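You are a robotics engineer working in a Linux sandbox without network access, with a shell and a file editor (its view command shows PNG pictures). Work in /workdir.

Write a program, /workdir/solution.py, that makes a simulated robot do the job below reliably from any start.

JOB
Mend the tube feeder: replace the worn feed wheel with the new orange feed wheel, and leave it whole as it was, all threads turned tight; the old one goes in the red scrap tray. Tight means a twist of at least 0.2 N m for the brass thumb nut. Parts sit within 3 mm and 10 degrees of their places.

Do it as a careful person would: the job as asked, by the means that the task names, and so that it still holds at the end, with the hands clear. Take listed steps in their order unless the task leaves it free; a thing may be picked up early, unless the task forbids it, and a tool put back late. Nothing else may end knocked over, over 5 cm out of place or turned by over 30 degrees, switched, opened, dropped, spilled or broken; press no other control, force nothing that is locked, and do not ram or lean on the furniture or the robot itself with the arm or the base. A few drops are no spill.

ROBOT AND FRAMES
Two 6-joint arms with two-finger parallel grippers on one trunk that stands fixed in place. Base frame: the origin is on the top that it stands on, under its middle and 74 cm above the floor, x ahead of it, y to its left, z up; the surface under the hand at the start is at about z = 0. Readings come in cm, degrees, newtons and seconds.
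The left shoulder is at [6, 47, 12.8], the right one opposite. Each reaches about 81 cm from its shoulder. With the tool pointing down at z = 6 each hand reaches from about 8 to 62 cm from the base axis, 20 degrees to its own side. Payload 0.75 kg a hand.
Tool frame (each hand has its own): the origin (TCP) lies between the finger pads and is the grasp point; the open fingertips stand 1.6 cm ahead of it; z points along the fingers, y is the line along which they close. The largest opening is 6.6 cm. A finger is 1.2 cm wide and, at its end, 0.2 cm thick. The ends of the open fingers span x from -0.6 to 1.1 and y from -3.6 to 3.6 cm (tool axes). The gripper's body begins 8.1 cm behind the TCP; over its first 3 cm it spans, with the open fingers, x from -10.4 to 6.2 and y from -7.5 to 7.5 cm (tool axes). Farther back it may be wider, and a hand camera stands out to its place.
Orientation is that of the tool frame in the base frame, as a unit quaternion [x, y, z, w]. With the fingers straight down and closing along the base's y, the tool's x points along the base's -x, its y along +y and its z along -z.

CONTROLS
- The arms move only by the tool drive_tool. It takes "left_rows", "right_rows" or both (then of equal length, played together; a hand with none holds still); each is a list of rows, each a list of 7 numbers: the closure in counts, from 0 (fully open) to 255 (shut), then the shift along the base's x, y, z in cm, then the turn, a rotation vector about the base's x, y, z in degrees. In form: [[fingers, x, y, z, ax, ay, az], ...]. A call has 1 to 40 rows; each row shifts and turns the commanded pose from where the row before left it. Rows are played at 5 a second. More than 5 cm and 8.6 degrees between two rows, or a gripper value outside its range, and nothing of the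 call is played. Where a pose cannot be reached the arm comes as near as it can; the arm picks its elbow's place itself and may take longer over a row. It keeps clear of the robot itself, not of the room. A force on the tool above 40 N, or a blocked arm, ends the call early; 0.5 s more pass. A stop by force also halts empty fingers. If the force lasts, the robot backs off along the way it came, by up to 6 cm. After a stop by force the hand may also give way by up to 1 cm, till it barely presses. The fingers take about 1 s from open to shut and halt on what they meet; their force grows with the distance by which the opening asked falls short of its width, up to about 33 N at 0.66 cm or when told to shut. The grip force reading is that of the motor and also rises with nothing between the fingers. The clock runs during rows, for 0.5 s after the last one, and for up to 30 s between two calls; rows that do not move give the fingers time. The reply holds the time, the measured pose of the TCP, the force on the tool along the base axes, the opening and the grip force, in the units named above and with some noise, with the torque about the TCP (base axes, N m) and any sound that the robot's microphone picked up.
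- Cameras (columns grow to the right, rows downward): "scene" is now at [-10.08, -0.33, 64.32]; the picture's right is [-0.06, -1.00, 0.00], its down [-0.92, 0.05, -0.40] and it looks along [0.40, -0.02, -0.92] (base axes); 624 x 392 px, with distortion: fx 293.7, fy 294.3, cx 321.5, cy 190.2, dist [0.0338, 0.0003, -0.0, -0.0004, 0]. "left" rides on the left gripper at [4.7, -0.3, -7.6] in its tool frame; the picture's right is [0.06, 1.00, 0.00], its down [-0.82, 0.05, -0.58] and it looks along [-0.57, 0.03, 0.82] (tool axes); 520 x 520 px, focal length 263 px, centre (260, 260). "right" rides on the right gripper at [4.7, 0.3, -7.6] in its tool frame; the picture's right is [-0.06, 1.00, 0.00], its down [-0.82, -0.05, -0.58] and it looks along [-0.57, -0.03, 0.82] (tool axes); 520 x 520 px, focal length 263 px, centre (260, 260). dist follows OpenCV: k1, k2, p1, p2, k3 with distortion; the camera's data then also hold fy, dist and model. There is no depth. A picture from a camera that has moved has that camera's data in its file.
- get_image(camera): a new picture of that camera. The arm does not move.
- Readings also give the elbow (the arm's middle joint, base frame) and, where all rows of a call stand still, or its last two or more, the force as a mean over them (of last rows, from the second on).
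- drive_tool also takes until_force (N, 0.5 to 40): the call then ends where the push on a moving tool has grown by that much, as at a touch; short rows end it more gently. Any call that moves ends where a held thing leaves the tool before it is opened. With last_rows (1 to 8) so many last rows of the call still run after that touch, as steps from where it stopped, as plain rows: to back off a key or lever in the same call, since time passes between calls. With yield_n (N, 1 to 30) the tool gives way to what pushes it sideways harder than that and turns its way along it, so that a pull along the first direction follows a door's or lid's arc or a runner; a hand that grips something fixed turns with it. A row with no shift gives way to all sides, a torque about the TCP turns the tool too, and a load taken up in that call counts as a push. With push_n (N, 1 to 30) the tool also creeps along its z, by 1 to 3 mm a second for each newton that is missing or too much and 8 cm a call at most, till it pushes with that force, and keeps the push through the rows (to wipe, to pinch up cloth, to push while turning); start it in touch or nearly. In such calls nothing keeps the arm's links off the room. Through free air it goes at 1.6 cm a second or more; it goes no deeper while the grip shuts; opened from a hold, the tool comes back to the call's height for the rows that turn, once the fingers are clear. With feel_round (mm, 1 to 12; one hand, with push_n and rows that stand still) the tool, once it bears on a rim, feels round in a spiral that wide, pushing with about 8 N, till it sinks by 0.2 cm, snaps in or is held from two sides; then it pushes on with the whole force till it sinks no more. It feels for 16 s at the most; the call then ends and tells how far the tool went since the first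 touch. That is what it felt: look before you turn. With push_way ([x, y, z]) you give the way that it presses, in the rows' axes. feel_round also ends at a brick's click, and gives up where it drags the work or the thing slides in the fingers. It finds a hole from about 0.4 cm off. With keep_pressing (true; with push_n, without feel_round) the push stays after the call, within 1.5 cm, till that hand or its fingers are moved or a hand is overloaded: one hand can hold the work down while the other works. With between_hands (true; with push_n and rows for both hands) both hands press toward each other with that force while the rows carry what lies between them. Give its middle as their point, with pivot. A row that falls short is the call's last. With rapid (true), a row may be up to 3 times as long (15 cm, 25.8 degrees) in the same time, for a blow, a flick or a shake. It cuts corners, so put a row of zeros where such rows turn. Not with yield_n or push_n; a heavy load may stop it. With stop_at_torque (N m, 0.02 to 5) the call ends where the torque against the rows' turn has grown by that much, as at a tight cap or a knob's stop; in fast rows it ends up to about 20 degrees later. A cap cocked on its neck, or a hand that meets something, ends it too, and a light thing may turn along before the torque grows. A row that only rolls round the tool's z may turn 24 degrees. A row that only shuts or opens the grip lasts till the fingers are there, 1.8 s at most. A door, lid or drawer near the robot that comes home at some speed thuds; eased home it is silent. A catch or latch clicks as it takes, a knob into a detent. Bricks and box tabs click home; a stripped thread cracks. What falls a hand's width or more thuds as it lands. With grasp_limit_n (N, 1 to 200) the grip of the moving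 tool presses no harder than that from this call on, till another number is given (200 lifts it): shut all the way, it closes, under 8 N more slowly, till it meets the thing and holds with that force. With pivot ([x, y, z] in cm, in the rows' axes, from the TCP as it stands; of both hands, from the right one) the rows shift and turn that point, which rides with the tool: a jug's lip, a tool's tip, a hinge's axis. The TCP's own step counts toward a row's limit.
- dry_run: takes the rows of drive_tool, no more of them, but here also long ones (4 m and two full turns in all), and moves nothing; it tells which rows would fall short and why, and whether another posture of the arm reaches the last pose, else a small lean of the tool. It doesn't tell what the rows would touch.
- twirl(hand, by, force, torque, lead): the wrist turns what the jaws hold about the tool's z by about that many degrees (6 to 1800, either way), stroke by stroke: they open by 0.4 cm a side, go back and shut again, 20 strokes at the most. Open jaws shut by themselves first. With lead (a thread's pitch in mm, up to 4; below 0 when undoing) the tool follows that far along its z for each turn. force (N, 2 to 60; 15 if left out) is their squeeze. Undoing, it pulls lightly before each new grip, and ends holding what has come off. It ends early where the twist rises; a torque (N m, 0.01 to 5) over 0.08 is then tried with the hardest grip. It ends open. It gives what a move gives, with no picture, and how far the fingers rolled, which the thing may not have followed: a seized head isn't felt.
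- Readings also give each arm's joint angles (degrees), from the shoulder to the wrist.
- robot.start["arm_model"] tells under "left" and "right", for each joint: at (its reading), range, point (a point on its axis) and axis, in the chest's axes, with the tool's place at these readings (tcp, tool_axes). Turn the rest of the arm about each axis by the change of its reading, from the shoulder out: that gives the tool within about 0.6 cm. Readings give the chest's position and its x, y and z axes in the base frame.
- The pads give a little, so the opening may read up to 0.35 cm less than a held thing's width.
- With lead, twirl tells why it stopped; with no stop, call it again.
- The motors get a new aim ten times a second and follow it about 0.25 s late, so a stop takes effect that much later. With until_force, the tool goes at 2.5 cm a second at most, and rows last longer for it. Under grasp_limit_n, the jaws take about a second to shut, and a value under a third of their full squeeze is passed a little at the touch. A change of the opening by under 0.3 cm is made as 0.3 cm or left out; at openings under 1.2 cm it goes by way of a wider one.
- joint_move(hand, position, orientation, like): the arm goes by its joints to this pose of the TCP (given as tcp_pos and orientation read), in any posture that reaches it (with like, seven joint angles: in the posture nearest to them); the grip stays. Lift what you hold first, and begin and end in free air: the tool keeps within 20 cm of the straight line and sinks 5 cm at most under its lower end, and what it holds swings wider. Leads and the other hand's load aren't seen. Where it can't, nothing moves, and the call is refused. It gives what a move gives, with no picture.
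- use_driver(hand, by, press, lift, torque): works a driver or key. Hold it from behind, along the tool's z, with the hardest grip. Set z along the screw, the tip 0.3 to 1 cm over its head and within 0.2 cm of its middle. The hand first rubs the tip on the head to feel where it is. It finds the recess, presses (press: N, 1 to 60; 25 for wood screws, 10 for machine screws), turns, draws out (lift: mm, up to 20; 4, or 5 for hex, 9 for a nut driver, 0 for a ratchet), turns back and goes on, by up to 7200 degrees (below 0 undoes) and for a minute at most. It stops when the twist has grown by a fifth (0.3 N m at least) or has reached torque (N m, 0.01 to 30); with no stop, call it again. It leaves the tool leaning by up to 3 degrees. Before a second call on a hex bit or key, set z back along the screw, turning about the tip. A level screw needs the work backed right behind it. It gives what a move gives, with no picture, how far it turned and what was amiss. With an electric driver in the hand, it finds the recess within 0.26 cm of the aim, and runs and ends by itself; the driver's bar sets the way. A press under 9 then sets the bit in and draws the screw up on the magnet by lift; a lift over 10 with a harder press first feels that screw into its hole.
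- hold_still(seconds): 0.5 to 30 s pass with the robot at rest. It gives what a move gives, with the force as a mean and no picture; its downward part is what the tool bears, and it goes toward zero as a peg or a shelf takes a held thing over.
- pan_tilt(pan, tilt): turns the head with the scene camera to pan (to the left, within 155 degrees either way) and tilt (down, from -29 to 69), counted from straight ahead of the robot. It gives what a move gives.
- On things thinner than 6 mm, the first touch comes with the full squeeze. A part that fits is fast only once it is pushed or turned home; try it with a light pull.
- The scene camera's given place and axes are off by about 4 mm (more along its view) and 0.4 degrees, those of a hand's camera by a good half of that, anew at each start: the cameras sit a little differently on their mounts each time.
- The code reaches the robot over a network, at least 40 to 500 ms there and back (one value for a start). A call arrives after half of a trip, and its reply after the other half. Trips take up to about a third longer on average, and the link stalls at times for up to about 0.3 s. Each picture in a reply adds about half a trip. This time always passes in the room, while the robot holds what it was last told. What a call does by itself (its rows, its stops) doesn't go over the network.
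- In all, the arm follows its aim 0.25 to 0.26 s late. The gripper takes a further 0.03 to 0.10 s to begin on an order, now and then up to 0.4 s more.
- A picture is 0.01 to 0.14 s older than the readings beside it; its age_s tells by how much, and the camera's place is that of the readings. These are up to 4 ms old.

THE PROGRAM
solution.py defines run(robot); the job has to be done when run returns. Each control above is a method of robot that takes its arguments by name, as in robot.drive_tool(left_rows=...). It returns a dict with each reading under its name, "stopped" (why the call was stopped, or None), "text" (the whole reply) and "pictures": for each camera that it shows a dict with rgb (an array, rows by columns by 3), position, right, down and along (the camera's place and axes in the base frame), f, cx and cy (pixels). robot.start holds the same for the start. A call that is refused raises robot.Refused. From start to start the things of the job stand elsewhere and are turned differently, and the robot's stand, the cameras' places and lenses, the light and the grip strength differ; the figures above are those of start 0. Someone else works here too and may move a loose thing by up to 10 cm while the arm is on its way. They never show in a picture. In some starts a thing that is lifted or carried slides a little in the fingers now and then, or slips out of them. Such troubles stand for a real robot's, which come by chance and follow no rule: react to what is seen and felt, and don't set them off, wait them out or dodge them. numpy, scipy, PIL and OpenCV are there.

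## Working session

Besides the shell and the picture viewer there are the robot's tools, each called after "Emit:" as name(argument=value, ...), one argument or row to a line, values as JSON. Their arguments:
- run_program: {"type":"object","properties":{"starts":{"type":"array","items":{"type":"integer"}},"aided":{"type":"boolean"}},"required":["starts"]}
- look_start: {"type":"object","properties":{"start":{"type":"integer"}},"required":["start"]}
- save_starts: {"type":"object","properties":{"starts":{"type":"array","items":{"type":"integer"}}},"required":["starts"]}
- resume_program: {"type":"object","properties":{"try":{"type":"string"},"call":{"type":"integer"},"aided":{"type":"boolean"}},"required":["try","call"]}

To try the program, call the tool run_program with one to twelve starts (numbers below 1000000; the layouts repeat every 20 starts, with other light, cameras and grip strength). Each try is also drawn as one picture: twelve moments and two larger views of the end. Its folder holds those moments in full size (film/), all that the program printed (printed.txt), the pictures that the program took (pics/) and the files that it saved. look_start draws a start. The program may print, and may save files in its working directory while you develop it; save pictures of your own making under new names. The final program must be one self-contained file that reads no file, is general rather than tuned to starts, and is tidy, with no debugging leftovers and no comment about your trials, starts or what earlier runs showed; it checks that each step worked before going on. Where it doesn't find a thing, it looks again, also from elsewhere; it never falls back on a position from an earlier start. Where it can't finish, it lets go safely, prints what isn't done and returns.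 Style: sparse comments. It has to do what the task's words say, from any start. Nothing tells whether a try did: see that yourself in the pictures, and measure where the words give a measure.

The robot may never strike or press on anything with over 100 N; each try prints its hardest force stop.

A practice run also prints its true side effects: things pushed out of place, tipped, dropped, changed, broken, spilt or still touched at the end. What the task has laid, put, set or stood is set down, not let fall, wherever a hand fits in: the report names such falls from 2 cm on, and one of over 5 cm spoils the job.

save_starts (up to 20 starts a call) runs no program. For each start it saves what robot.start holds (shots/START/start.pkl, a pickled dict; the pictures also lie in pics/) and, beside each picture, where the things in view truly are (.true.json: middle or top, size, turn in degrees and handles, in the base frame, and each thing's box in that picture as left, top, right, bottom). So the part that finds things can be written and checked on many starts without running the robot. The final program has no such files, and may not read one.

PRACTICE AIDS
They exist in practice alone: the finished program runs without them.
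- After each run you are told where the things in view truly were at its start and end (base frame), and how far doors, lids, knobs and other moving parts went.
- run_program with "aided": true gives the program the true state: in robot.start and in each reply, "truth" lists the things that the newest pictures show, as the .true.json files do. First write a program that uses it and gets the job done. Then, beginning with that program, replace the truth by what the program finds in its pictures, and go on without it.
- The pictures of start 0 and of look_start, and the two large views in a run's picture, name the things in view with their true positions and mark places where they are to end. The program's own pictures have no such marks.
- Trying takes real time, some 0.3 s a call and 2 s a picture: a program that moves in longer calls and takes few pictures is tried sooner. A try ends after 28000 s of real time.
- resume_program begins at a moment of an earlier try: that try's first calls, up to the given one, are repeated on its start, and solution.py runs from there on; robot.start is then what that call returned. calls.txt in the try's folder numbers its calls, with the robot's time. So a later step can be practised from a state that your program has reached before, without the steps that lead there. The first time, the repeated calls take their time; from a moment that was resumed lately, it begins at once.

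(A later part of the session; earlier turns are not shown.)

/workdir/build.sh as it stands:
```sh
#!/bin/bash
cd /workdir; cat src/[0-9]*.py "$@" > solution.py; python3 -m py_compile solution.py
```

```bash
cd /workdir && cp final_v5.py solution.py; r=$(ls runs | tail -1); echo $r; grep -v "look\|find \|travel\|stock\|on pin\|fallen\|aslant" runs/$r/log.txt | cut -c1-170 | sed -n 8,45p
```

```text
036_start11
[30 p10] sightings [(np.float64(1.13), 0.0)]
[30 p10] note bridge astray 0.0 [6.12 5.45 1.36] 9 90
[31 p10] grasp bridge left 47.4 yaw -81 lean 90 tool lean 0
[35 p11] note bridge astray 0.0 [6.08 5.53 1.14] 8 90
[37 p12] note bridge astray 0.0 [6.19 4.88 0.93] 8 90
[39 p13] note bridge astray 0.0 [6.21 4.64 0.97] 8 90
[46 p14] held bridge 0.96 131 [-2.92  0.04  2.25] change [-0.27  0.04  0.11  0.38 -0.61 -0.06] 1.0
[47 p14] lay spot bridge 10.8 [22.   24.    1.39] tilt 50 yaw -90 lean 40
[50 p15] held bridge 0.87 117 [-2.97 -0.01  2.23] change [-0.05 -0.04 -0.02 -0.41  0.68  0.52] 0.98
[50 p15] bare 1.0
[52 p16] held bridge 0.76 104 [-3.13  0.01  2.3 ] change [-0.16  0.02  0.07 -0.01  0.05 -0.08] 1.0
[53 p16]   lower 0.59 0.43 2.1 [0.01 0.02]
[54 p16]   lower 0.29 0.24 0.8 [-0.01  0.04]
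[55 p16]   lower -0.01 -0.12 2.0 [-0.01  0.01]
[56 p16]   lower -0.31 -0.44 2.3 [-0.03  0.01]
[57 p16]   lower -0.61 -0.56 5.7 [ 0.02 -0.09]
[58 p16]   lower -0.91 -0.61 14.8 [ 0.17 -0.18]
[62 p17] TROUBLE the bridge isn't where it was seen O[7.7,30.9,1.0]/76/0 S[13.0,7.3,8.4]/-89/0 O[13.0,2.7,6.6]/-90/0 S[13.0,2.7,8.4]/-90/0 B[20.7,25.4,0.5]/-90/0 N[1.7,18
[62 p17] ==== bring bridge lost -> feeder robot 603s real 159s
[66 p19] sightings [(np.float64(1.09), 0.0), (np.float64(0.66), None), (np.float64(0.73), None), (np.float64(0.72), None), (np.float64(0.71), None)]
[66 p19] search bridge [21.09 25.04  0.43] O[7.7,30.9,1.0]/76/0 S[13.0,7.3,8.4]/-89/0 O[13.0,2.7,6.6]/-90/0 S[13.0,2.7,8.4]/-90/0 B[20.7,25.4,0.5]/-90/0 N[1.7,18.4,1.0]/-
[71 p20] sightings [(np.float64(1.02), 0.0)]
[71 p20] note bridge table 0.0 [21.1  25.22  0.52] 0 0
[72 p20] grasp bridge left 0.2 yaw -90 lean 0 tool lean 0
[76 p21] note bridge table 0.0 [21.16 25.23  0.57] 0 0
[78 p22] note bridge table 0.0 [21.19 25.26  0.6 ] 0 0
[80 p23] note bridge table 0.0 [21.19 25.3   0.64] 0 0
[84 p24] held bridge 0.88 164 [0.23 0.   1.32] change [-0.06  0.   -0.07 -0.42 -0.64 -0.13] 2.72
[88 p25] held bridge 0.82 152 [0.25 0.02 1.25] change [ 0.02  0.02 -0.07 -0.56  0.31  0.05] 2.72
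[91 p26] held bridge 0.83 154 [0.25 0.02 1.23] change [ 0.   -0.   -0.01 -0.1   0.06  0.06] 2.72
[93 p27] held bridge 0.84 155 [0.25 0.03 1.23] change [ 0.    0.   -0.    0.02  0.02 -0.02] 2.72
[94 p27]   lower 1.86 1.9 0.4 [-0.05  0.02]
[95 p27]   lower 1.46 1.44 -0.1 [-0.02  0.03]
[96 p27]   lower 1.06 1.12 0.2 [ 0.01 -0.01]
[97 p27]   lower 0.66 0.73 0.0 [ 0.01 -0.02]
[98 p27]   lower 0.26 0.21 0.9 [-0.04 -0.04]
[99 p27]   lower -0.14 -0.05 5.1 [-0.01 -0.  ]
[100 p27]   lower -0.5 -0.05 11.0 [-0.02 -0.  ]
```

```bash
cd /workdir && rm -rf src_v6 && cp -r src src_v6 && for r in runs/026_*; do echo $r $(tail -1 $r/printed.txt) $(tail -1 $r/log.txt); done; sed -i 's/^SEED, N = .*/SEED, N = 3, 4/' dev/t_corner.py; ./build.sh dev/rec.py dev/t_corner.py
```

```text
runs/026_start13 + + + + + [834 p174] END robot 1701s real 2153s
runs/026_start15 + + - + + [971 p189] END robot 1610s real 1947s
runs/026_start18 - + + - [1075 p175] END robot 1523s real 1953s
runs/026_start2 + + + + + [469 p84] END robot 858s real 1088s
runs/026_start7 [146 p23] END robot 241s real 324s
runs/026_start8 + + + + + [734 p150] END robot 1291s real 1700s
```

Emit:
run_program(
  starts=[2,7,8,13,15,18],
  aided=true,
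)

```text
start 2: the program ran to its end; ended at 941 s after 593 calls; force stops 0; side effects: none; picture: runs/037_start2/film.png
truly, at the start (base frame, cm): orange feed wheel middle [10.1, 21.9, 1.0], turned 2.0 degrees; orange feed wheel middle [13.0, -2.3, 6.6], turned -90.0 degrees; bearing bridge middle [13.0, 0.0, 9.8], turned -90.0 degrees; brass thumb nut middle [13.0, 8.0, 11.3], turned -90.0 degrees; brass thumb nut middle [13.0, -8.0, 11.3], turned -90.0 degrees; worn feed wheel middle [13.0, 2.3, 6.6], turned -90.0 degrees; scrap top [15.0, -27.0, 0.4], turned -90.0 degrees; leaflet middle [46.8, -11.6, 13.3], turned -103.0 degrees; red scrap tray middle [15.0, -27.0, 1.5], turned -90.0 degrees
truly, at the end (base frame, cm): orange feed wheel middle [10.1, 21.9, 1.0], turned 2.0 degrees; orange feed wheel middle [13.0, -2.3, 6.6], turned -90.0 degrees; bearing bridge middle [13.0, 0.0, 9.8], turned -90.0 degrees; brass thumb nut middle [25.4, 4.5, 1.0], turned 135.0 degrees; brass thumb nut middle [13.0, -8.0, 11.3], turned -90.0 degrees; worn feed wheel middle [13.0, 2.3, 6.6], turned -90.0 degrees; scrap top [15.0, -27.0, 0.4], turned -90.0 degrees; red scrap tray middle [15.0, -27.0, 1.5], turned -90.0 degrees; leaflet middle [46.8, -11.6, 13.3], turned -103.0 degrees
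Trying the left thumb nut again: it slipped out of the fingers.
+ + + +

start 7: the program ran to its end; ended at 230 s after 144 calls; force stops 0; side effects: none; picture: runs/037_start7/film.png
truly, at the start (base frame, cm): orange feed wheel middle [26.3, 29.2, 1.0], turned -11.0 degrees; orange feed wheel middle [28.0, -7.3, 6.6], turned -90.0 degrees; bearing bridge middle [28.0, -5.0, 9.8], turned -90.0 degrees; brass thumb nut middle [28.0, 3.0, 11.3], turned -90.0 degrees; brass thumb nut middle [28.0, -13.0, 11.3], turned -90.0 degrees; worn feed wheel middle [28.0, -2.7, 6.6], turned -90.0 degrees; scrap top [30.0, -32.0, 0.4], turned -90.0 degrees; red scrap tray middle [30.0, -32.0, 1.5], turned -90.0 degrees; leaflet middle [63.2, -2.2, 13.3], turned -73.0 degrees
truly, at the end (base frame, cm): orange feed wheel middle [26.3, 29.2, 1.0], turned -11.0 degrees; black spacer middle [28.0, -2.7, 8.4], turned -90.0 degrees; orange feed wheel middle [28.0, -7.3, 6.6], turned -90.0 degrees; black spacer middle [28.0, -7.3, 8.4], turned -90.0 degrees; bearing bridge middle [28.0, -5.0, 9.8], turned -90.0 degrees; brass thumb nut middle [27.9, 17.8, 1.0], turned -8.0 degrees; brass thumb nut middle [28.0, -13.0, 11.3], turned -90.0 degrees; worn feed wheel middle [28.0, -2.7, 6.6], turned -90.0 degrees; scrap top [30.0, -32.0, 0.4], turned -90.0 degrees; red scrap tray middle [30.0, -32.0, 1.5], turned -90.0 degrees

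start 8: the program ran to its end; ended at 839 s after 519 calls; force stops 0; side effects: none; picture: runs/037_start8/film.png
truly, at the start (base frame, cm): orange feed wheel middle [14.3, 23.4, 1.0], turned -117.0 degrees; orange feed wheel middle [18.0, 2.7, 6.6], turned -90.0 degrees; bearing bridge middle [18.0, 5.0, 9.8], turned -90.0 degrees; brass thumb nut middle [18.0, 13.0, 11.3], turned -90.0 degrees; brass thumb nut middle [18.0, -3.0, 11.3], turned -90.0 degrees; worn feed wheel middle [18.0, 7.3, 6.6], turned -90.0 degrees; scrap top [20.0, -22.0, 0.4], turned -90.0 degrees; leaflet middle [49.0, -6.1, 13.3], turned -95.0 degrees; red scrap tray middle [20.0, -22.0, 1.5], turned -90.0 degrees
truly, at the end (base frame, cm): orange feed wheel middle [14.3, 23.4, 1.0], turned -117.0 degrees; orange feed wheel middle [18.0, 2.7, 6.6], turned -90.0 degrees; bearing bridge middle [18.0, 5.0, 9.8], turned -90.0 degrees; brass thumb nut middle [32.7, 8.6, 1.0], turned -173.0 degrees; brass thumb nut middle [18.0, -3.0, 11.3], turned -90.0 degrees; worn feed wheel middle [18.0, 7.3, 6.6], turned -90.0 degrees; scrap top [20.0, -22.0, 0.4], turned -90.0 degrees; red scrap tray middle [20.0, -22.0, 1.5], turned -90.0 degrees; leaflet middle [49.0, -6.1, 13.3], turned -95.0 degrees
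Trying the left thumb nut again: the left thumb nut isn't where it was seen.
+ + + +

start 13: the program ran to its end; ended at 1050 s after 556 calls; force stops 0; side effects: none; picture: runs/037_start13/film.png
truly, at the start (base frame, cm): orange feed wheel middle [32.9, 6.0, 1.0], turned 1.0 degrees; orange feed wheel middle [18.0, 2.7, 6.6], turned -90.0 degrees; bearing bridge middle [18.0, 5.0, 9.8], turned -90.0 degrees; brass thumb nut middle [18.0, 13.0, 11.3], turned -90.0 degrees; brass thumb nut middle [18.0, -3.0, 11.3], turned -90.0 degrees; worn feed wheel middle [18.0, 7.3, 6.6], turned -90.0 degrees; scrap top [20.0, -22.0, 0.4], turned -90.0 degrees; leaflet middle [47.2, 9.6, 13.3], turned -92.0 degrees; red scrap tray middle [20.0, -22.0, 1.5], turned -90.0 degrees
truly, at the end (base frame, cm): orange feed wheel middle [30.5, 14.0, 1.0], turned 91.0 degrees; orange feed wheel middle [18.0, 2.7, 6.6], turned -90.0 degrees; bearing bridge middle [18.0, 5.0, 9.8], turned -90.0 degrees; brass thumb nut middle [26.4, 22.1, 1.0], turned 107.0 degrees; brass thumb nut middle [18.0, -3.0, 11.3], turned -90.0 degrees; worn feed wheel middle [18.0, 7.3, 6.6], turned -90.0 degrees; scrap top [20.0, -22.0, 0.4], turned -90.0 degrees; red scrap tray middle [20.0, -22.0, 1.5], turned -90.0 degrees; leaflet middle [47.2, 9.6, 13.3], turned -92.0 degrees
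+ + + +

start 15: the program ran to its end; ended at 1030 s after 673 calls; force stops 0; side effects: none; picture: runs/037_start15/film.png
truly, at the start (base frame, cm): orange feed wheel middle [35.6, 7.9, 1.0], turned -176.0 degrees; orange feed wheel middle [23.0, 2.7, 6.6], turned -90.0 degrees; bearing bridge middle [23.0, 5.0, 9.8], turned -90.0 degrees; brass thumb nut middle [23.0, 13.0, 11.3], turned -90.0 degrees; brass thumb nut middle [23.0, -3.0, 11.3], turned -90.0 degrees; worn feed wheel middle [23.0, 7.3, 6.6], turned -90.0 degrees; scrap top [25.0, -22.0, 0.4], turned -90.0 degrees; red scrap tray middle [25.0, -22.0, 1.5], turned -90.0 degrees; leaflet middle [52.3, 4.2, 13.3], turned -82.0 degrees
truly, at the end (base frame, cm): orange feed wheel middle [30.1, 24.9, 1.0], turned -150.0 degrees; orange feed wheel middle [23.0, 2.7, 6.6], turned -90.0 degrees; bearing bridge middle [23.0, 5.0, 9.8], turned -90.0 degrees; brass thumb nut middle [33.9, 13.1, 1.0], turned -9.0 degrees; brass thumb nut middle [23.0, -3.0, 11.3], turned -90.0 degrees; worn feed wheel middle [23.0, 7.3, 6.6], turned -90.0 degrees; scrap top [25.0, -22.0, 0.4], turned -90.0 degrees; red scrap tray middle [25.0, -22.0, 1.5], turned -90.0 degrees
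Trying the left thumb nut again: the left thumb nut doesn't come free.
+ + + +

start 18: the program ran to its end; ended at 1383 s after 1569 calls; force stops 0; side effects: none; picture: runs/037_start18/film.png
truly, at the start (base frame, cm): orange feed wheel middle [22.8, 7.0, 1.0], turned 22.0 degrees; orange feed wheel middle [33.0, 7.7, 6.6], turned -90.0 degrees; black spacer middle [33.0, 7.7, 8.4], turned -90.0 degrees; bearing bridge middle [33.0, 10.0, 9.8], turned -90.0 degrees; brass thumb nut middle [33.0, 18.0, 11.3], turned -90.0 degrees; brass thumb nut middle [33.0, 2.0, 11.3], turned -90.0 degrees; worn feed wheel middle [33.0, 12.3, 6.6], turned -90.0 degrees; scrap top [35.0, -17.0, 0.4], turned -90.0 degrees; red scrap tray middle [35.0, -17.0, 1.5], turned -90.0 degrees; leaflet middle [64.2, 17.4, 13.3], turned -105.0 degrees
truly, at the end (base frame, cm): orange feed wheel middle [22.8, 7.0, 1.0], turned 22.0 degrees; black spacer middle [33.0, 12.3, 8.4], turned -90.0 degrees; orange feed wheel middle [33.0, 7.7, 6.6], turned -90.0 degrees; black spacer middle [33.0, 7.7, 8.4], turned -90.0 degrees; bearing bridge middle [33.0, 10.0, 9.8], turned -90.0 degrees; brass thumb nut middle [16.1, -2.8, 1.0], turned -66.0 degrees; brass thumb nut middle [41.9, -7.6, 1.4], turned -97.0 degrees; worn feed wheel middle [33.0, 12.3, 6.6], turned -90.0 degrees; scrap top [35.0, -17.0, 0.4], turned -90.0 degrees; red scrap tray middle [35.0, -17.0, 1.5], turned -90.0 degrees
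Trying the left thumb nut again: no hand gets at the left thumb nut.
Trying the left thumb nut again: no hand gets at the left thumb nut.
Trying the left thumb nut again: no hand gets at the left thumb nut.
Trying the left thumb nut again: no hand gets at the left thumb nut.
Trying the left thumb nut again: no hand gets at the left thumb nut.
Trying the left thumb nut again: no hand gets at the left thumb nut.
Trying the left thumb nut again: no hand gets at the left thumb nut.
Trying the left thumb nut again: no hand gets at the left thumb nut.
Trying the left thumb nut again: no hand gets at the left thumb nut.
Trying the left thumb nut again: no hand gets at the left thumb nut.
Trying the left thumb nut again: no hand gets at the left thumb nut.
Trying the left thumb nut again: no hand gets at the left thumb nut.
Trying the left thumb nut again: no hand gets at the left thumb nut.
Trying the right thumb nut again: the right thumb nut isn't where it was seen.
Trying the right thumb nut again: the right thumb nut isn't where it was seen.
- + + +
```

```bash
cd /workdir && cp final_v5.py solution.py; grep -h "SAMPLE\|SETUP\|Traceback\|Error" runs/037_*/log.txt | cut -c1-120; grep -c "\] rake " runs/037_*/log.txt
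```

```text
[276 p55] SAMPLE [ 6.5 -0.3  4.3] ok 274 s 
[405 p83] SAMPLE [ 6.2 -0.3  4.7] ok 232 s 
[505 p102] SAMPLE [ 6.8 -8.4  4.1] ok 180 s 
[538 p109] SAMPLE [ 6.8 -0.5  5.1] ok 52 s 
[311 p57] SAMPLE [ 6.2 -0.9  4.3] ok 291 s 
[443 p84] SAMPLE [ 6.  -8.3  5.4] ok 196 s 
[591 p115] SAMPLE [ 6.5 -0.4  5. ] ok 214 s 
[655 p130] SAMPLE [6.5 0.1 3.3] ok 92 s 
[1095 p72] SAMPLE [ 6.6 -8.2  3.6] FAIL 456 s O[22.8,7.0,1.0]/22/0 S[33.0,12.3,8.4]/-90/0 O[33.0,7.7,6.6]/-90/0 S[33.0,7
[1317 p109] SAMPLE [ 6.8 -0.2  5.3] ok 141 s 
[1377 p120] SAMPLE [ 5.8 -0.5  4.5] ok 94 s 
[1550 p153] SAMPLE [ 6.6 -8.5  4.6] ok 254 s 
[278 p49] SAMPLE [ 6.6 -0.4  4.1] ok 201 s 
[382 p66] SAMPLE [ 6.2 -0.5  4.4] ok 172 s 
[514 p93] SAMPLE [ 6.2 -0.6  5.9] ok 205 s 
[576 p104] SAMPLE [ 6.4 -0.8  4.7] ok 97 s 
[127 p20] SETUP no test pose
[127 p20] SETUP no test pose
[127 p20] SETUP no test pose
[127 p20] SETUP no test pose
[236 p51] SAMPLE [ 6.4 -0.1  4.8] ok 184 s 
[342 p76] SAMPLE [ 7.  -9.1  4.5] ok 156 s 
[405 p91] SAMPLE [ 6.1 -8.4  5.9] ok 81 s 
[501 p114] SAMPLE [ 6.2 -8.6  4.7] ok 153 s 
runs/037_start13/log.txt:3
runs/037_start15/log.txt:7
runs/037_start18/log.txt:2
runs/037_start2/log.txt:4
runs/037_start7/log.txt:0
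runs/037_start8/log.txt:0
```

```bash
cd /workdir && sed -i 's/^SEED, N = .*/SEED, N = 2, 5/' dev/t_bridge.py; ./build.sh dev/rec.py dev/t_bridge.py
```

```text
(no output)
```

Emit:
run_program(
  starts=[0,1,3,6,8,9,12,14],
  aided=true,
)

```text
start 0: the program ran to its end; ended at 1224 s after 779 calls; force stops 0; side effects: none; picture: runs/038_start0/film.png
truly, at the start (base frame, cm): orange feed wheel middle [9.6, -1.2, 1.0], turned -19.0 degrees; orange feed wheel middle [18.0, 2.7, 6.6], turned -90.0 degrees; bearing bridge middle [18.0, 5.0, 9.8], turned -90.0 degrees; brass thumb nut middle [18.0, 13.0, 11.3], turned -90.0 degrees; brass thumb nut middle [18.0, -3.0, 11.3], turned -90.0 degrees; worn feed wheel middle [18.0, 7.3, 6.6], turned -90.0 degrees; scrap top [20.0, -22.0, 0.4], turned -90.0 degrees; leaflet middle [41.6, 17.4, 13.3], turned -75.0 degrees; red scrap tray middle [20.0, -22.0, 1.5], turned -90.0 degrees
truly, at the end (base frame, cm): orange feed wheel middle [6.3, -16.0, 1.0], turned 60.0 degrees; orange feed wheel middle [18.0, 2.7, 6.6], turned -90.0 degrees; bearing bridge middle [18.0, 5.0, 9.8], turned -90.0 degrees; brass thumb nut middle [20.0, 23.8, 1.0], turned -1.0 degrees; brass thumb nut middle [30.0, -10.1, 1.0], turned -29.0 degrees; worn feed wheel middle [18.0, 7.3, 6.6], turned -90.0 degrees; scrap top [20.0, -22.0, 0.4], turned -90.0 degrees; red scrap tray middle [20.0, -22.0, 1.5], turned -90.0 degrees; leaflet middle [41.6, 17.4, 13.3], turned -75.0 degrees
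Trying the bridge again: test drop.
Trying the bridge again: test drop.
Trying the bridge again: the bridge isn't as it was seen.
Trying the bridge again: test drop.
Trying the bridge again: test drop.
Trying the bridge again: test drop.
+ + + + +

start 1: the program ran to its end; ended at 1030 s after 724 calls; force stops 0; side effects: none; picture: runs/038_start1/film.png
truly, at the start (base frame, cm): orange feed wheel middle [16.0, 2.3, 1.0], turned -108.0 degrees; orange feed wheel middle [33.0, -12.3, 6.6], turned -90.0 degrees; bearing bridge middle [33.0, -10.0, 9.8], turned -90.0 degrees; brass thumb nut middle [33.0, -2.0, 11.3], turned -90.0 degrees; brass thumb nut middle [33.0, -18.0, 11.3], turned -90.0 degrees; worn feed wheel middle [33.0, -7.7, 6.6], turned -90.0 degrees; scrap top [35.0, -37.0, 0.4], turned -90.0 degrees; red scrap tray middle [35.0, -37.0, 1.5], turned -90.0 degrees; leaflet middle [53.5, -9.1, 13.3], turned -88.0 degrees
truly, at the end (base frame, cm): orange feed wheel middle [16.0, 2.3, 1.0], turned -108.0 degrees; black spacer middle [33.0, -7.7, 8.4], turned -90.0 degrees; orange feed wheel middle [33.0, -12.3, 6.6], turned -90.0 degrees; black spacer middle [33.0, -12.3, 8.4], turned -90.0 degrees; bearing bridge middle [33.0, -10.0, 9.8], turned -90.0 degrees; brass thumb nut middle [14.3, -7.9, 1.0], turned 3.0 degrees; brass thumb nut middle [16.3, -18.0, 1.0], turned 50.0 degrees; worn feed wheel middle [33.0, -7.7, 6.6], turned -90.0 degrees; scrap top [35.0, -37.0, 0.4], turned -90.0 degrees; red scrap tray middle [35.0, -37.0, 1.5], turned -90.0 degrees
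Trying the bridge again: test drop.
Trying the bridge again: test drop.
Trying the bridge again: test drop.
Trying the bridge again: test drop.
Trying the bridge again: test drop.
+ + + + +

start 3: the program ran to its end; ended at 974 s after 676 calls; force stops 0; side effects: none; picture: runs/038_start3/film.png
truly, at the start (base frame, cm): orange feed wheel middle [36.3, 23.2, 1.0], turned 163.0 degrees; orange feed wheel middle [23.0, 2.7, 6.6], turned -90.0 degrees; bearing bridge middle [23.0, 5.0, 9.8], turned -90.0 degrees; brass thumb nut middle [23.0, 13.0, 11.3], turned -90.0 degrees; brass thumb nut middle [23.0, -3.0, 11.3], turned -90.0 degrees; worn feed wheel middle [23.0, 7.3, 6.6], turned -90.0 degrees; scrap top [25.0, -22.0, 0.4], turned -90.0 degrees; red scrap tray middle [25.0, -22.0, 1.5], turned -90.0 degrees; leaflet middle [55.1, -5.3, 13.3], turned -69.0 degrees
truly, at the end (base frame, cm): orange feed wheel middle [36.3, 23.2, 1.0], turned 163.0 degrees; orange feed wheel middle [23.0, 2.7, 6.6], turned -90.0 degrees; bearing bridge middle [23.0, 5.0, 9.8], turned -90.0 degrees; brass thumb nut middle [22.5, 24.1, 1.0], turned 8.0 degrees; brass thumb nut middle [12.9, -11.8, 1.0], turned -4.0 degrees; worn feed wheel middle [23.0, 7.3, 6.6], turned -90.0 degrees; scrap top [25.0, -22.0, 0.4], turned -90.0 degrees; red scrap tray middle [25.0, -22.0, 1.5], turned -90.0 degrees
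Trying the bridge again: test drop.
Trying the bridge again: test drop.
Trying the bridge again: test drop.
Trying the bridge again: test drop.
Trying the bridge again: test drop.
+ + + + +

start 6: the program ran to its end; ended at 915 s after 545 calls; force stops 0; side effects: none; picture: runs/038_start6/film.png
truly, at the start (base frame, cm): orange feed wheel middle [3.7, 30.9, 1.0], turned -66.0 degrees; orange feed wheel middle [13.0, 7.7, 6.6], turned -90.0 degrees; bearing bridge middle [13.0, 10.0, 9.8], turned -90.0 degrees; brass thumb nut middle [13.0, 18.0, 11.3], turned -90.0 degrees; brass thumb nut middle [13.0, 2.0, 11.3], turned -90.0 degrees; worn feed wheel middle [13.0, 12.3, 6.6], turned -90.0 degrees; scrap top [15.0, -17.0, 0.4], turned -90.0 degrees; leaflet middle [34.9, 13.4, 13.3], turned -84.0 degrees
truly, at the end (base frame, cm): orange feed wheel middle [3.7, 30.9, 1.0], turned -66.0 degrees; black spacer middle [13.0, 12.3, 8.4], turned -90.0 degrees; orange feed wheel middle [13.0, 7.7, 6.6], turned -90.0 degrees; black spacer middle [13.0, 7.7, 8.4], turned -90.0 degrees; bearing bridge middle [4.2, 14.2, 4.4], turned 10.0 degrees; brass thumb nut middle [1.4, 18.4, 1.2], turned -29.0 degrees; brass thumb nut middle [21.7, -3.4, 1.0], turned 10.0 degrees; worn feed wheel middle [13.0, 12.3, 6.6], turned -90.0 degrees; scrap top [15.0, -17.0, 0.4], turned -90.0 degrees; red scrap tray middle [15.0, -17.0, 1.5], turned -90.0 degrees; leaflet middle [34.9, 13.4, 13.3], turned -84.0 degrees
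Trying the bridge again: test drop.
Trying the bridge again: it slipped out of the fingers.
Trying the bridge again: it slipped out of the fingers.
Trying the bridge again: test drop.
+ -

start 8: the program ran to its end; ended at 1084 s after 709 calls; force stops 0; side effects: fd bridge was dropped, not set down; picture: runs/038_start8/film.png
truly, at the start (base frame, cm): orange feed wheel middle [14.3, 23.4, 1.0], turned -117.0 degrees; orange feed wheel middle [18.0, 2.7, 6.6], turned -90.0 degrees; bearing bridge middle [18.0, 5.0, 9.8], turned -90.0 degrees; brass thumb nut middle [18.0, 13.0, 11.3], turned -90.0 degrees; brass thumb nut middle [18.0, -3.0, 11.3], turned -90.0 degrees; worn feed wheel middle [18.0, 7.3, 6.6], turned -90.0 degrees; scrap top [20.0, -22.0, 0.4], turned -90.0 degrees; leaflet middle [49.0, -6.1, 13.3], turned -95.0 degrees; red scrap tray middle [20.0, -22.0, 1.5], turned -90.0 degrees
truly, at the end (base frame, cm): orange feed wheel middle [14.3, 23.4, 1.0], turned -117.0 degrees; orange feed wheel middle [18.0, 2.7, 6.6], turned -90.0 degrees; bearing bridge middle [18.0, 5.0, 9.8], turned -90.0 degrees; brass thumb nut middle [6.9, 16.4, 1.0], turned -30.0 degrees; brass thumb nut middle [29.6, -9.8, 1.0], turned -26.0 degrees; worn feed wheel middle [18.0, 7.3, 6.6], turned -90.0 degrees; scrap top [20.0, -22.0, 0.4], turned -90.0 degrees; red scrap tray middle [20.0, -22.0, 1.5], turned -90.0 degrees; leaflet middle [49.0, -6.1, 13.3], turned -95.0 degrees
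Trying the right thumb nut again: it slipped out of the fingers.
Trying the bridge again: test drop.
Trying the bridge again: test drop.
Trying the bridge again: test drop.
Trying the bridge again: test drop.
Trying the bridge again: it slipped out of the fingers.
Trying the bridge again: it slipped out of the fingers.
Trying the bridge again: test drop.
+ + + + +

start 9: the program ran to its end; ended at 1263 s after 724 calls; force stops 0; side effects: none; picture: runs/038_start9/film.png
truly, at the start (base frame, cm): orange feed wheel middle [22.0, 29.0, 1.0], turned -60.0 degrees; orange feed wheel middle [23.0, 2.7, 6.6], turned -90.0 degrees; bearing bridge middle [23.0, 5.0, 9.8], turned -90.0 degrees; brass thumb nut middle [23.0, 13.0, 11.3], turned -90.0 degrees; brass thumb nut middle [23.0, -3.0, 11.3], turned -90.0 degrees; worn feed wheel middle [23.0, 7.3, 6.6], turned -90.0 degrees; scrap top [25.0, -22.0, 0.4], turned -90.0 degrees; red scrap tray middle [25.0, -22.0, 1.5], turned -90.0 degrees; leaflet middle [52.8, -5.6, 13.3], turned -86.0 degrees
truly, at the end (base frame, cm): orange feed wheel middle [22.0, 29.0, 1.0], turned -60.0 degrees; orange feed wheel middle [23.0, 2.7, 6.6], turned -90.0 degrees; bearing bridge middle [23.0, 5.0, 9.8], turned -90.0 degrees; brass thumb nut middle [36.8, 15.4, 1.0], turned -29.0 degrees; brass thumb nut middle [12.6, -11.5, 1.0], turned -8.0 degrees; worn feed wheel middle [23.0, 7.3, 6.6], turned -90.0 degrees; scrap top [25.0, -22.0, 0.4], turned -90.0 degrees; red scrap tray middle [25.0, -22.0, 1.5], turned -90.0 degrees
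Trying the bridge again: test drop.
Trying the bridge again: test drop.
Trying the bridge again: test drop.
Trying the bridge again: test drop.
Trying the bridge again: test drop.
+ + + + +

start 12: the program ran to its end; ended at 906 s after 649 calls; force stops 0; side effects: none; picture: runs/038_start12/film.png
truly, at the start (base frame, cm): orange feed wheel middle [18.5, 17.6, 1.0], turned 43.0 degrees; orange feed wheel middle [23.0, -2.3, 6.6], turned -90.0 degrees; bearing bridge middle [23.0, 0.0, 9.8], turned -90.0 degrees; brass thumb nut middle [23.0, 8.0, 11.3], turned -90.0 degrees; brass thumb nut middle [23.0, -8.0, 11.3], turned -90.0 degrees; worn feed wheel middle [23.0, 2.3, 6.6], turned -90.0 degrees; scrap top [25.0, -27.0, 0.4], turned -90.0 degrees; leaflet middle [42.9, 7.1, 13.3], turned -79.0 degrees; red scrap tray middle [25.0, -27.0, 1.5], turned -90.0 degrees
truly, at the end (base frame, cm): orange feed wheel middle [18.5, 17.6, 1.0], turned 43.0 degrees; orange feed wheel middle [23.0, -2.3, 6.6], turned -90.0 degrees; bearing bridge middle [23.0, 0.0, 9.8], turned -90.0 degrees; brass thumb nut middle [10.4, 14.4, 1.0], turned -35.0 degrees; brass thumb nut middle [11.4, -16.1, 1.0], turned -18.0 degrees; worn feed wheel middle [23.0, 2.3, 6.6], turned -90.0 degrees; scrap top [25.0, -27.0, 0.4], turned -90.0 degrees; red scrap tray middle [25.0, -27.0, 1.5], turned -90.0 degrees; leaflet middle [42.9, 7.1, 13.3], turned -79.0 degrees
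Trying the bridge again: test drop.
Trying the bridge again: test drop.
Trying the bridge again: test drop.
Trying the bridge again: test drop.
Trying the bridge again: test drop.
+ + + + +

start 14: the program ran to its end; ended at 1540 s after 985 calls; force stops 0; side effects: none; picture: runs/038_start14/film.png
truly, at the start (base frame, cm): orange feed wheel middle [18.5, 5.9, 1.0], turned 26.0 degrees; orange feed wheel middle [28.0, -7.3, 6.6], turned -90.0 degrees; bearing bridge middle [28.0, -5.0, 9.8], turned -90.0 degrees; brass thumb nut middle [28.0, 3.0, 11.3], turned -90.0 degrees; brass thumb nut middle [28.0, -13.0, 11.3], turned -90.0 degrees; worn feed wheel middle [28.0, -2.7, 6.6], turned -90.0 degrees; scrap top [30.0, -32.0, 0.4], turned -90.0 degrees; red scrap tray middle [30.0, -32.0, 1.5], turned -90.0 degrees; leaflet middle [56.8, 0.8, 13.3], turned -92.0 degrees
truly, at the end (base frame, cm): orange feed wheel middle [14.9, 13.5, 1.0], turned 0.0 degrees; black spacer middle [28.0, -2.7, 8.4], turned -90.0 degrees; orange feed wheel middle [28.0, -7.3, 6.6], turned -90.0 degrees; bearing bridge middle [28.0, -5.0, 9.8], turned -90.0 degrees; brass thumb nut middle [28.5, 14.0, 1.0], turned 8.0 degrees; brass thumb nut middle [12.4, -14.0, 1.4], turned -14.0 degrees; worn feed wheel middle [28.0, -2.7, 6.6], turned -90.0 degrees; scrap top [30.0, -32.0, 0.4], turned -90.0 degrees; red scrap tray middle [30.0, -32.0, 1.5], turned -90.0 degrees
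Trying the bridge again: test drop.
Trying the bridge again: it slipped out of the fingers.
Trying the bridge again: test drop.
Trying the bridge again: test drop.
Trying the bridge again: it slipped out of the fingers.
Trying the bridge again: test drop.
Trying the bridge again: test drop.
+ + + + +
```

```bash
cd /workdir && cp final_v5.py solution.py; grep "SAMPLE\|SETUP\|Traceback\|Error" runs/038_*/log.txt | cut -c6-130; grep -c "\] rake " runs/038_*/log.txt
```

```text
038_start0/log.txt:[275 p48] SAMPLE [-4.5  4.2 14.4] ok 152 s 
038_start0/log.txt:[386 p74] SAMPLE [-4.4  4.  13.5] ok 157 s 
038_start0/log.txt:[496 p102] SAMPLE [-21.5  11.2   4.9] ok 168 s 
038_start0/log.txt:[669 p140] SAMPLE [-9.3  8.7  6.8] ok 261 s 
038_start0/log.txt:[777 p166] SAMPLE [-7.3  6.5  6.8] ok 163 s 
038_start1/log.txt:[292 p48] SAMPLE [-3.7 -1.2 13. ] ok 141 s 
038_start1/log.txt:[369 p66] SAMPLE [-13.8  -5.4   5.5] ok 105 s 
038_start1/log.txt:[551 p106] SAMPLE [-9.9 -3.5  6.7] ok 238 s 
038_start1/log.txt:[635 p125] SAMPLE [-7.8 -1.3 14.4] ok 114 s 
038_start1/log.txt:[722 p144] SAMPLE [-9.6 -3.2  6.1] ok 118 s 
038_start12/log.txt:[275 p48] SAMPLE [-17.6 -17.2   7. ] ok 134 s 
038_start12/log.txt:[358 p67] SAMPLE [-14.1 -13.2   6.8] ok 112 s 
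038_start12/log.txt:[432 p85] SAMPLE [-8.7 -8.2 13.6] ok 95 s 
038_start12/log.txt:[536 p110] SAMPLE [ 0.5 -0.2 11.9] ok 135 s 
038_start12/log.txt:[647 p135] SAMPLE [ 0.2  0.1 12.1] ok 143 s 
038_start14/log.txt:[329 p56] SAMPLE [-12.   -3.2   5.1] ok 202 s 
038_start14/log.txt:[434 p81] SAMPLE [-9.7 -2.8  5.2] ok 156 s 
038_start14/log.txt:[756 p145] SAMPLE [-9.6 -2.9 13. ] ok 499 s 
038_start14/log.txt:[875 p172] SAMPLE [-9.9  2.1 13.5] ok 180 s 
038_start14/log.txt:[983 p194] SAMPLE [-9.1  2.3  6.7] ok 163 s 
038_start3/log.txt:[285 p49] SAMPLE [-10.6   9.1   5.2] ok 150 s 
038_start3/log.txt:[392 p75] SAMPLE [-10.6   8.7   5.3] ok 150 s 
038_start3/log.txt:[473 p94] SAMPLE [-18.1  15.    6.4] ok 105 s 
038_start3/log.txt:[603 p127] SAMPLE [-7.7  6.5 12.7] ok 175 s 
038_start3/log.txt:[674 p145] SAMPLE [-18.2  15.2   5.2] ok 98 s 
038_start6/log.txt:[277 p49] SAMPLE [-7.2  9.3 11.3] ok 146 s 
038_start6/log.txt:[545 p101] SAMPLE [-5.3  2.  13.8] FAIL 489 s S[13.0,12.3,8.4]/-90/0 O[13.0,7.7,6.6]/-90/0 S[13.0,7.7,8.4]
038_start8/log.txt:[249 p43] SAMPLE [ 8.2 11.6 13.5] ok 104 s 
038_start8/log.txt:[351 p68] SAMPLE [ 4.1  5.7 13.5] ok 139 s 
038_start8/log.txt:[463 p95] SAMPLE [ 8.  11.2 11.3] ok 154 s 
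038_start8/log.txt:[538 p113] SAMPLE [11.  15.1  5.5] ok 107 s 
038_start8/log.txt:[707 p152] SAMPLE [ 0.8  2.1 13.4] ok 258 s 
038_start9/log.txt:[305 p56] SAMPLE [-0.1  0.2 13.2] ok 231 s 
038_start9/log.txt:[406 p81] SAMPLE [11.7 14.8  5.9] ok 161 s 
038_start9/log.txt:[515 p106] SAMPLE [15.3 19.4 13.5] ok 178 s 
038_start9/log.txt:[623 p131] SAMPLE [15.4 19.1 13.4] ok 174 s 
038_start9/log.txt:[722 p156] SAMPLE [-0.3 -0.  12.6] ok 170 s 
runs/038_start0/log.txt:1
runs/038_start1/log.txt:1
runs/038_start12/log.txt:0
runs/038_start14/log.txt:4
runs/038_start3/log.txt:0
runs/038_start6/log.txt:0
runs/038_start8/log.txt:0
runs/038_start9/log.txt:0
```

```bash
cd /workdir && awk '/DROP/{n++} n>=5' runs/038_start8/log.txt | grep -v "look\|find \|travel\|stock\|fallen\|aslant\|  on pin" | cut -c1-230 | head -70; echo; grep -n "TEXT\|STOPPED" runs/038_start8/log.txt | cut -c1-260
```

```text
[624 p132] DROP [ 0.8  2.1 13.4]
[625 p132] TROUBLE test drop O[14.3,23.4,1.0]/-117/0 S[18.0,7.3,8.4]/-90/0 O[18.0,2.7,6.6]/-90/0 S[18.0,2.7,8.4]/-90/0 B[26.0,16.8,4.8]/-91/180 N[6.9,16.4,1.0]/-30/0 N[29.6,-9.8,1.0]/-26/0 W[18.0,7.3,6.6]/-90/0 T[20.0,-22.0,1.5]/-
[625 p132] ==== bring bridge hand -> feeder robot 963s real 1439s
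[630 p134] sightings [(np.float64(1.07), 0.0), (np.float64(0.94), 5.0), (np.float64(0.67), None), (np.float64(0.68), None), (np.float64(0.53), None)]
[630 p134] search bridge [25.16 13.85  0.44] O[14.3,23.4,1.0]/-117/0 S[18.0,7.3,8.4]/-90/0 O[18.0,2.7,6.6]/-90/0 S[18.0,2.7,8.4]/-90/0 B[25.9,14.2,0.5]/-61/0 N[6.9,16.4,1.0]/-30/0 N[29.6,-9.8,1.0]/-26/0 W[18.0,7.3,6.6]/-90/0 T[20.
[635 p135] sightings [(np.float64(0.96), 0.0), (np.float64(0.49), 5.0)]
[635 p135] note bridge table 0.0 [25.15 13.89  0.58] 28 0
[636 p135] grasp bridge left 40.5 yaw -62 lean 0 tool lean 0
[640 p136] note bridge table 0.0 [25.24 13.89  0.53] 28 0
[645 p137] note bridge table 0.0 [25.21 13.96  0.49] 28 0
[647 p138] note bridge table 0.0 [25.23 13.89  0.58] 28 0
[652 p139] held bridge 0.91 110 [5.8  0.   1.47] change [-0.08  0.    0.09 -0.28 -1.08 -0.1 ] 2.73
[653 p139] lay spot bridge 1.6 [28.  20.   0.5] tilt 0 yaw -60 lean 1
[656 p140] held bridge 0.89 108 [5.8  0.   1.47] change [ 0.    0.    0.   -0.2  -0.04 -0.01] 2.73
[656 p140] bare 1.0
[658 p141] held bridge 0.94 113 [5.81 0.   1.44] change [ 0.01 -0.   -0.03 -0.22  0.12 -0.02] 2.73
[659 p141]   lower 1.01 0.89 0.7 [0.07 0.09]
[660 p141]   lower 0.71 0.64 1.3 [0.08 0.05]
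[661 p141]   lower 0.41 0.4 0.3 [0.14 0.02]
[662 p141]   lower 0.11 0.2 4.6 [ 0.14 -0.05]
[663 p141]   lower -0.19 0.19 11.4 [ 0.14 -0.04]
[667 p142] note bridge table 0.0 [28.24 19.91  0.63] 30 0
[667 p142] ==== bring bridge table -> feeder robot 1027s real 1528s
[671 p143] grasp bridge left 0.1 yaw -60 lean 0 tool lean 0
[675 p144] note bridge table 0.0 [28.24 19.96  0.71] 30 0
[680 p145] note bridge table 0.0 [28.22 19.99  0.72] 30 0
[682 p146] note bridge table 0.0 [28.17 19.98  0.72] 30 0
[686 p147] held bridge 0.83 156 [0.24 0.01 1.38] change [ 0.01  0.01 -0.04 -0.91 -0.8  -0.1 ] 2.73
[690 p148] held bridge 0.77 145 [0.21 0.01 1.42] change [-0.02  0.01  0.05  0.07 -0.48 -0.03] 2.73
[692 p149] held bridge 0.76 144 [0.22 0.01 1.4 ] change [ 0.01  0.   -0.02 -0.59 -0.    0.05] 2.73
[695 p150] held bridge 0.78 147 [0.26 0.02 1.3 ] change [ 0.04  0.01 -0.1   0.18  0.66  0.09] 2.73
[696 p150]   lower 1.83 1.67 -1.4 [-0.01 -0.05]
[697 p150]   lower 1.43 1.46 -1.3 [ 0.05 -0.04]
[698 p150]   lower 1.03 1.2 0.0 [ 0.03 -0.08]
[699 p150]   lower 0.63 0.66 0.7 [-0.02 -0.08]
[700 p150]   lower 0.23 0.32 0.7 [ 0.01 -0.1 ]
[701 p150]   lower -0.17 -0.07 7.3 [-0.04 -0.09]
[702 p150]   lower -0.5 -0.07 8.7 [-0.05 -0.1 ]
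[702 p150] seat bridge (0, 0) -0.07
[703 p151] held bridge 0.8 151 [0.26 0.02 1.29] change [ 0.   -0.   -0.01  0.24  0.17 -0.03] 2.73
[703 p151] seated? [-0.02 -0.1  -0.06 -0.08  0.31  0.01]
[707 p152] check bridge 0.77 160 [ 0.01 -0.11 -0.13 -0.38  0.01  0.02]
[707 p152] SAMPLE [ 0.8  2.1 13.4] ok 258 s 
[709 p152] END robot 1084s real 1601s

147:[164 p22] drive_tool STOPPED stopped in row 3 (right hand): the held thing left the tool; the commanded pose is now the measured one
996:[560 p117] drive_tool STOPPED stopped in row 6 (left hand): the held thing left the tool; the commanded pose is now the measured one
1053:[587 p124] drive_tool STOPPED stopped in row 15 (left hand): the held thing left the tool; the commanded pose is now the measured one
```

```bash
cd /workdir && awk '/DROP/{n++} n>=2' runs/038_start6/log.txt | grep -v "look\|find \|travel\|stock\|  on pin\| 5.0 \| 0.4 " | cut -c1-200 | head -50
```

```text
[362 p68] DROP [-5.3  2.  13.8]
[363 p68] TROUBLE test drop O[3.7,30.9,1.0]/-66/0 S[13.0,12.3,8.4]/-90/0 O[13.0,7.7,6.6]/-90/0 S[13.0,7.7,8.4]/-90/0 B[-0.9,14.9,4.9]/-69/180 N[1.4,18.4,1.2]/-29/53 N[21.7,-3.4,1.0]/10/0 W[13.0,12.3,6
[363 p68] ==== bring bridge hand -> feeder robot 563s real 869s
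[368 p70]   fallen pale 0.0 0.59/0.67/50/0 0.58/0.59/109/0 0.41/0.48/64/0 0.61/0.69/50/0 0.65/0.61/111/9 0.40/0.48/64/5 [27.84 -1.89  0.54]
[368 p70]   aslant 0.0 0.89/0.98/58/9 0.82/0.92/54/18 0.73/0.83/51/10 0.67/0.76/52/22
[368 p70] sightings [(np.float64(0.22), 0.0), (np.float64(0.77), None), (np.float64(0.79), None), (np.float64(0.78), None), (np.float64(0.78), None), (np.float64(0.73), None)]
[368 p70] search bridge [13.28  9.38 10.51] O[3.7,30.9,1.0]/-66/0 S[13.0,12.3,8.4]/-90/0 O[13.0,7.7,6.6]/-90/0 S[13.0,7.7,8.4]/-90/0 B[4.2,14.2,4.4]/10/38 N[1.4,18.4,1.2]/-29/53 N[21.7,-3.4,1.0]/10/0 
[373 p71]   fallen pale 0.0 0.93/1.00/62/0 0.07/0.12/16/0 0.07/0.12/17/0 0.93/1.00/62/0 0.07/0.13/16/0 0.07/0.12/17/0 [26.47 13.32  0.52]
[373 p71] sightings [(np.float64(0.25), 0.0)]
[373 p71] search bridge [ 4.7 14.8  0.5] O[3.7,30.9,1.0]/-66/0 S[13.0,12.3,8.4]/-90/0 O[13.0,7.7,6.6]/-90/0 S[13.0,7.7,8.4]/-90/0 B[4.2,14.2,4.4]/10/38 N[1.4,18.4,1.2]/-29/53 N[21.7,-3.4,1.0]/10/0 W[1
[378 p72]   fallen pale 0.0 0.09/0.15/18/0 0.06/0.12/14/0 0.06/0.11/14/0 0.10/0.16/19/9 0.08/0.15/17/6 0.06/0.11/14/2 [6.26 8.77 0.48]
[378 p72]   aslant 0.0 0.07/0.24/18/12 0.11/0.20/22/25 0.08/0.16/17/8 0.12/0.24/21/21
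[378 p72] sightings []
[378 p72] search bridge [ 7.95 11.45  1.  ] O[3.7,30.9,1.0]/-66/0 S[13.0,12.3,8.4]/-90/0 O[13.0,7.7,6.6]/-90/0 S[13.0,7.7,8.4]/-90/0 B[4.2,14.2,4.4]/10/38 N[1.4,18.4,1.2]/-29/53 N[21.7,-3.4,1.0]/10/0 
[383 p73] sightings []
[383 p73] search bridge [16.18 15.49  6.  ] O[3.7,30.9,1.0]/-66/0 S[13.0,12.3,8.4]/-90/0 O[13.0,7.7,6.6]/-90/0 S[13.0,7.7,8.4]/-90/0 B[4.2,14.2,4.4]/10/38 N[1.4,18.4,1.2]/-29/53 N[21.7,-3.4,1.0]/10/0 
[388 p74]   fallen pale 0.0 0.90/0.96/65/0 0.89/0.95/62/0 0.27/0.37/48/0 0.89/0.95/64/0 0.89/0.95/62/0 0.30/0.39/51/5 [25.37 23.41  0.55]
[388 p74] sightings [(np.float64(0.28), 0.0)]
[388 p74] search bridge [16.19  3.49  6.  ] O[3.7,30.9,1.0]/-66/0 S[13.0,12.3,8.4]/-90/0 O[13.0,7.7,6.6]/-90/0 S[13.0,7.7,8.4]/-90/0 B[4.2,14.2,4.4]/10/38 N[1.4,18.4,1.2]/-29/53 N[21.7,-3.4,1.0]/10/0 
[393 p75]   fallen pale 0.0 0.09/0.15/12/0 0.05/0.13/14/0 0.05/0.17/13/0 0.10/0.17/14/3 0.05/0.12/13/1 0.05/0.17/14/1 [24.76 11.56  0.48]
[393 p75]   aslant 0.0 0.33/0.38/62/85 0.31/0.37/58/85 0.61/0.84/43/88 0.49/0.57/46/55
[393 p75] sightings []
[393 p75] search bridge [10.18 15.49  6.  ] O[3.7,30.9,1.0]/-66/0 S[13.0,12.3,8.4]/-90/0 O[13.0,7.7,6.6]/-90/0 S[13.0,7.7,8.4]/-90/0 B[4.2,14.2,4.4]/10/38 N[1.4,18.4,1.2]/-29/53 N[21.7,-3.4,1.0]/10/0 
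[398 p76]   fallen pale 0.0 0.10/0.20/19/0 0.07/0.13/13/0 0.09/0.20/19/2 0.07/0.14/14/4 [25.54 17.21  0.52]
[398 p76]   aslant 0.0 0.45/0.50/54/55 0.44/0.50/53/55 0.41/0.46/51/55 0.40/0.46/48/55
[398 p76] sightings []
[398 p76] search bridge [10.19  3.49  6.  ] O[3.7,30.9,1.0]/-66/0 S[13.0,12.3,8.4]/-90/0 O[13.0,7.7,6.6]/-90/0 S[13.0,7.7,8.4]/-90/0 B[4.2,14.2,4.4]/10/38 N[1.4,18.4,1.2]/-29/53 N[21.7,-3.4,1.0]/10/0 
[403 p77]   fallen pale 0.0 0.07/0.14/10/0 0.07/0.14/25/0 0.04/0.09/16/0 0.07/0.14/10/1 0.08/0.16/28/4 0.04/0.08/16/1 [24.79  9.57  0.5 ]
[403 p77]   aslant 0.0 0.41/0.51/36/55 0.41/0.51/36/55 0.40/0.51/35/55 0.39/0.50/35/55
[403 p77] sightings []
[403 p77] search bridge [22.18 15.49  1.  ] O[3.7,30.9,1.0]/-66/0 S[13.0,12.3,8.4]/-90/0 O[13.0,7.7,6.6]/-90/0 S[13.0,7.7,8.4]/-90/0 B[4.2,14.2,4.4]/10/38 N[1.4,18.4,1.2]/-29/53 N[21.7,-3.4,1.0]/10/0 
[408 p78]   fallen pale 0.0 0.92/0.94/74/0 0.91/0.93/74/0 0.90/0.92/74/0 0.92/0.94/74/0 0.91/0.93/74/0 0.90/0.92/74/1 [26.39 16.29  0.51]
[408 p78] sightings [(np.float64(0.36), 0.0)]
[408 p78] search bridge [22.19 -1.51  1.  ] O[3.7,30.9,1.0]/-66/0 S[13.0,12.3,8.4]/-90/0 O[13.0,7.7,6.6]/-90/0 S[13.0,7.7,8.4]/-90/0 B[4.2,14.2,4.4]/10/38 N[1.4,18.4,1.2]/-29/53 N[21.7,-3.4,1.0]/10/0 
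[415 p79]   fallen pale 0.0 0.87/0.95/59/0 0.07/0.15/20/0 0.06/0.22/19/0 0.88/0.97/58/2 0.08/0.20/23/4 0.10/0.23/23/9 [27.37  4.76  0.55]
[415 p79] sightings [(np.float64(0.23), 0.0)]
[415 p79] search bridge [13.18 25.49  1.  ] O[3.7,30.9,1.0]/-66/0 S[13.0,12.3,8.4]/-90/0 O[13.0,7.7,6.6]/-90/0 S[13.0,7.7,8.4]/-90/0 B[4.2,14.2,4.4]/10/38 N[1.4,18.4,1.2]/-29/53 N[21.7,-3.4,1.0]/10/0 
[422 p80]   fallen pale 0.0 0.42/1.00/60/0 0.28/0.77/39/0 0.10/0.33/18/0 0.42/1.00/61/0 0.36/0.95/45/0 0.20/0.50/56/9 [25.74 19.15  0.59]
[422 p80]   aslant 0.0 0.87/1.00/62/12 0.42/0.55/38/55 0.42/1.00/60/5 0.41/1.00/58/12
[422 p80] sightings []
[422 p80] search bridge [13.2  -6.51  1.  ] O[3.7,30.9,1.0]/-66/0 S[13.0,12.3,8.4]/-90/0 O[13.0,7.7,6.6]/-90/0 S[13.0,7.7,8.4]/-90/0 B[4.2,14.2,4.4]/10/38 N[1.4,18.4,1.2]/-29/53 N[21.7,-3.4,1.0]/10/0 
[429 p81] sightings []
[433 p82]   fallen pale 0.0 0.62/0.61/111/0 0.61/0.69/51/0 0.38/0.47/63/0 0.66/0.61/111/6 0.60/0.68/51/0 0.39/0.47/63/4 [ 4.97 14.59  0.49]
[433 p82]   aslant 0.0 0.89/0.97/58/9 0.82/0.92/54/18 0.75/0.85/52/10 0.68/0.77/52/22
[433 p82] sightings [(np.float64(0.62), 0.0), (np.float64(0.76), None), (np.float64(0.79), None), (np.float64(0.78), None), (np.float64(0.78), None), (np.float64(0.72), None)]
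[436 p83]   fallen pale 0.0 0.43/0.46/65/0 0.40/0.43/81/0 0.32/0.39/84/0 0.45/0.49/70/1 0.40/0.44/83/2 0.35/0.40/85/1 [ 6.86 14.95  0.5 ]
[436 p83]   aslant 0.0 0.60/0.60/103/9 0.61/0.60/95/7 0.60/0.63/97/15 0.62/0.61/102/8
[436 p83] sightings [(np.float64(0.48), 5.0), (np.float64(0.56), None), (np.float64(0.68), None), (np.float64(0.69), None), (np.float64(0.7), None)]
[437 p83] search bridge [15.96 10.26  5.48] O[3.7,30.9,1.0]/-66/0 S[13.0,12.3,8.4]/-90/0 O[13.0,7.7,6.6]/-90/0 S[13.0,7.7,8.4]/-90/0 B[4.2,14.2,4.4]/10/38 N[1.4,18.4,1.2]/-29/53 N[21.7,-3.4,1.0]/10/0 
[442 p84]   fallen pale 0.0 0.23/0.63/39/0 0.09/0.19/18/0 0.07/0.13/19/0 0.34/0.87/51/4 0.07/0.16/14/3 0.07/0.13/19/1 [27.66 -0.58  0.49]
```

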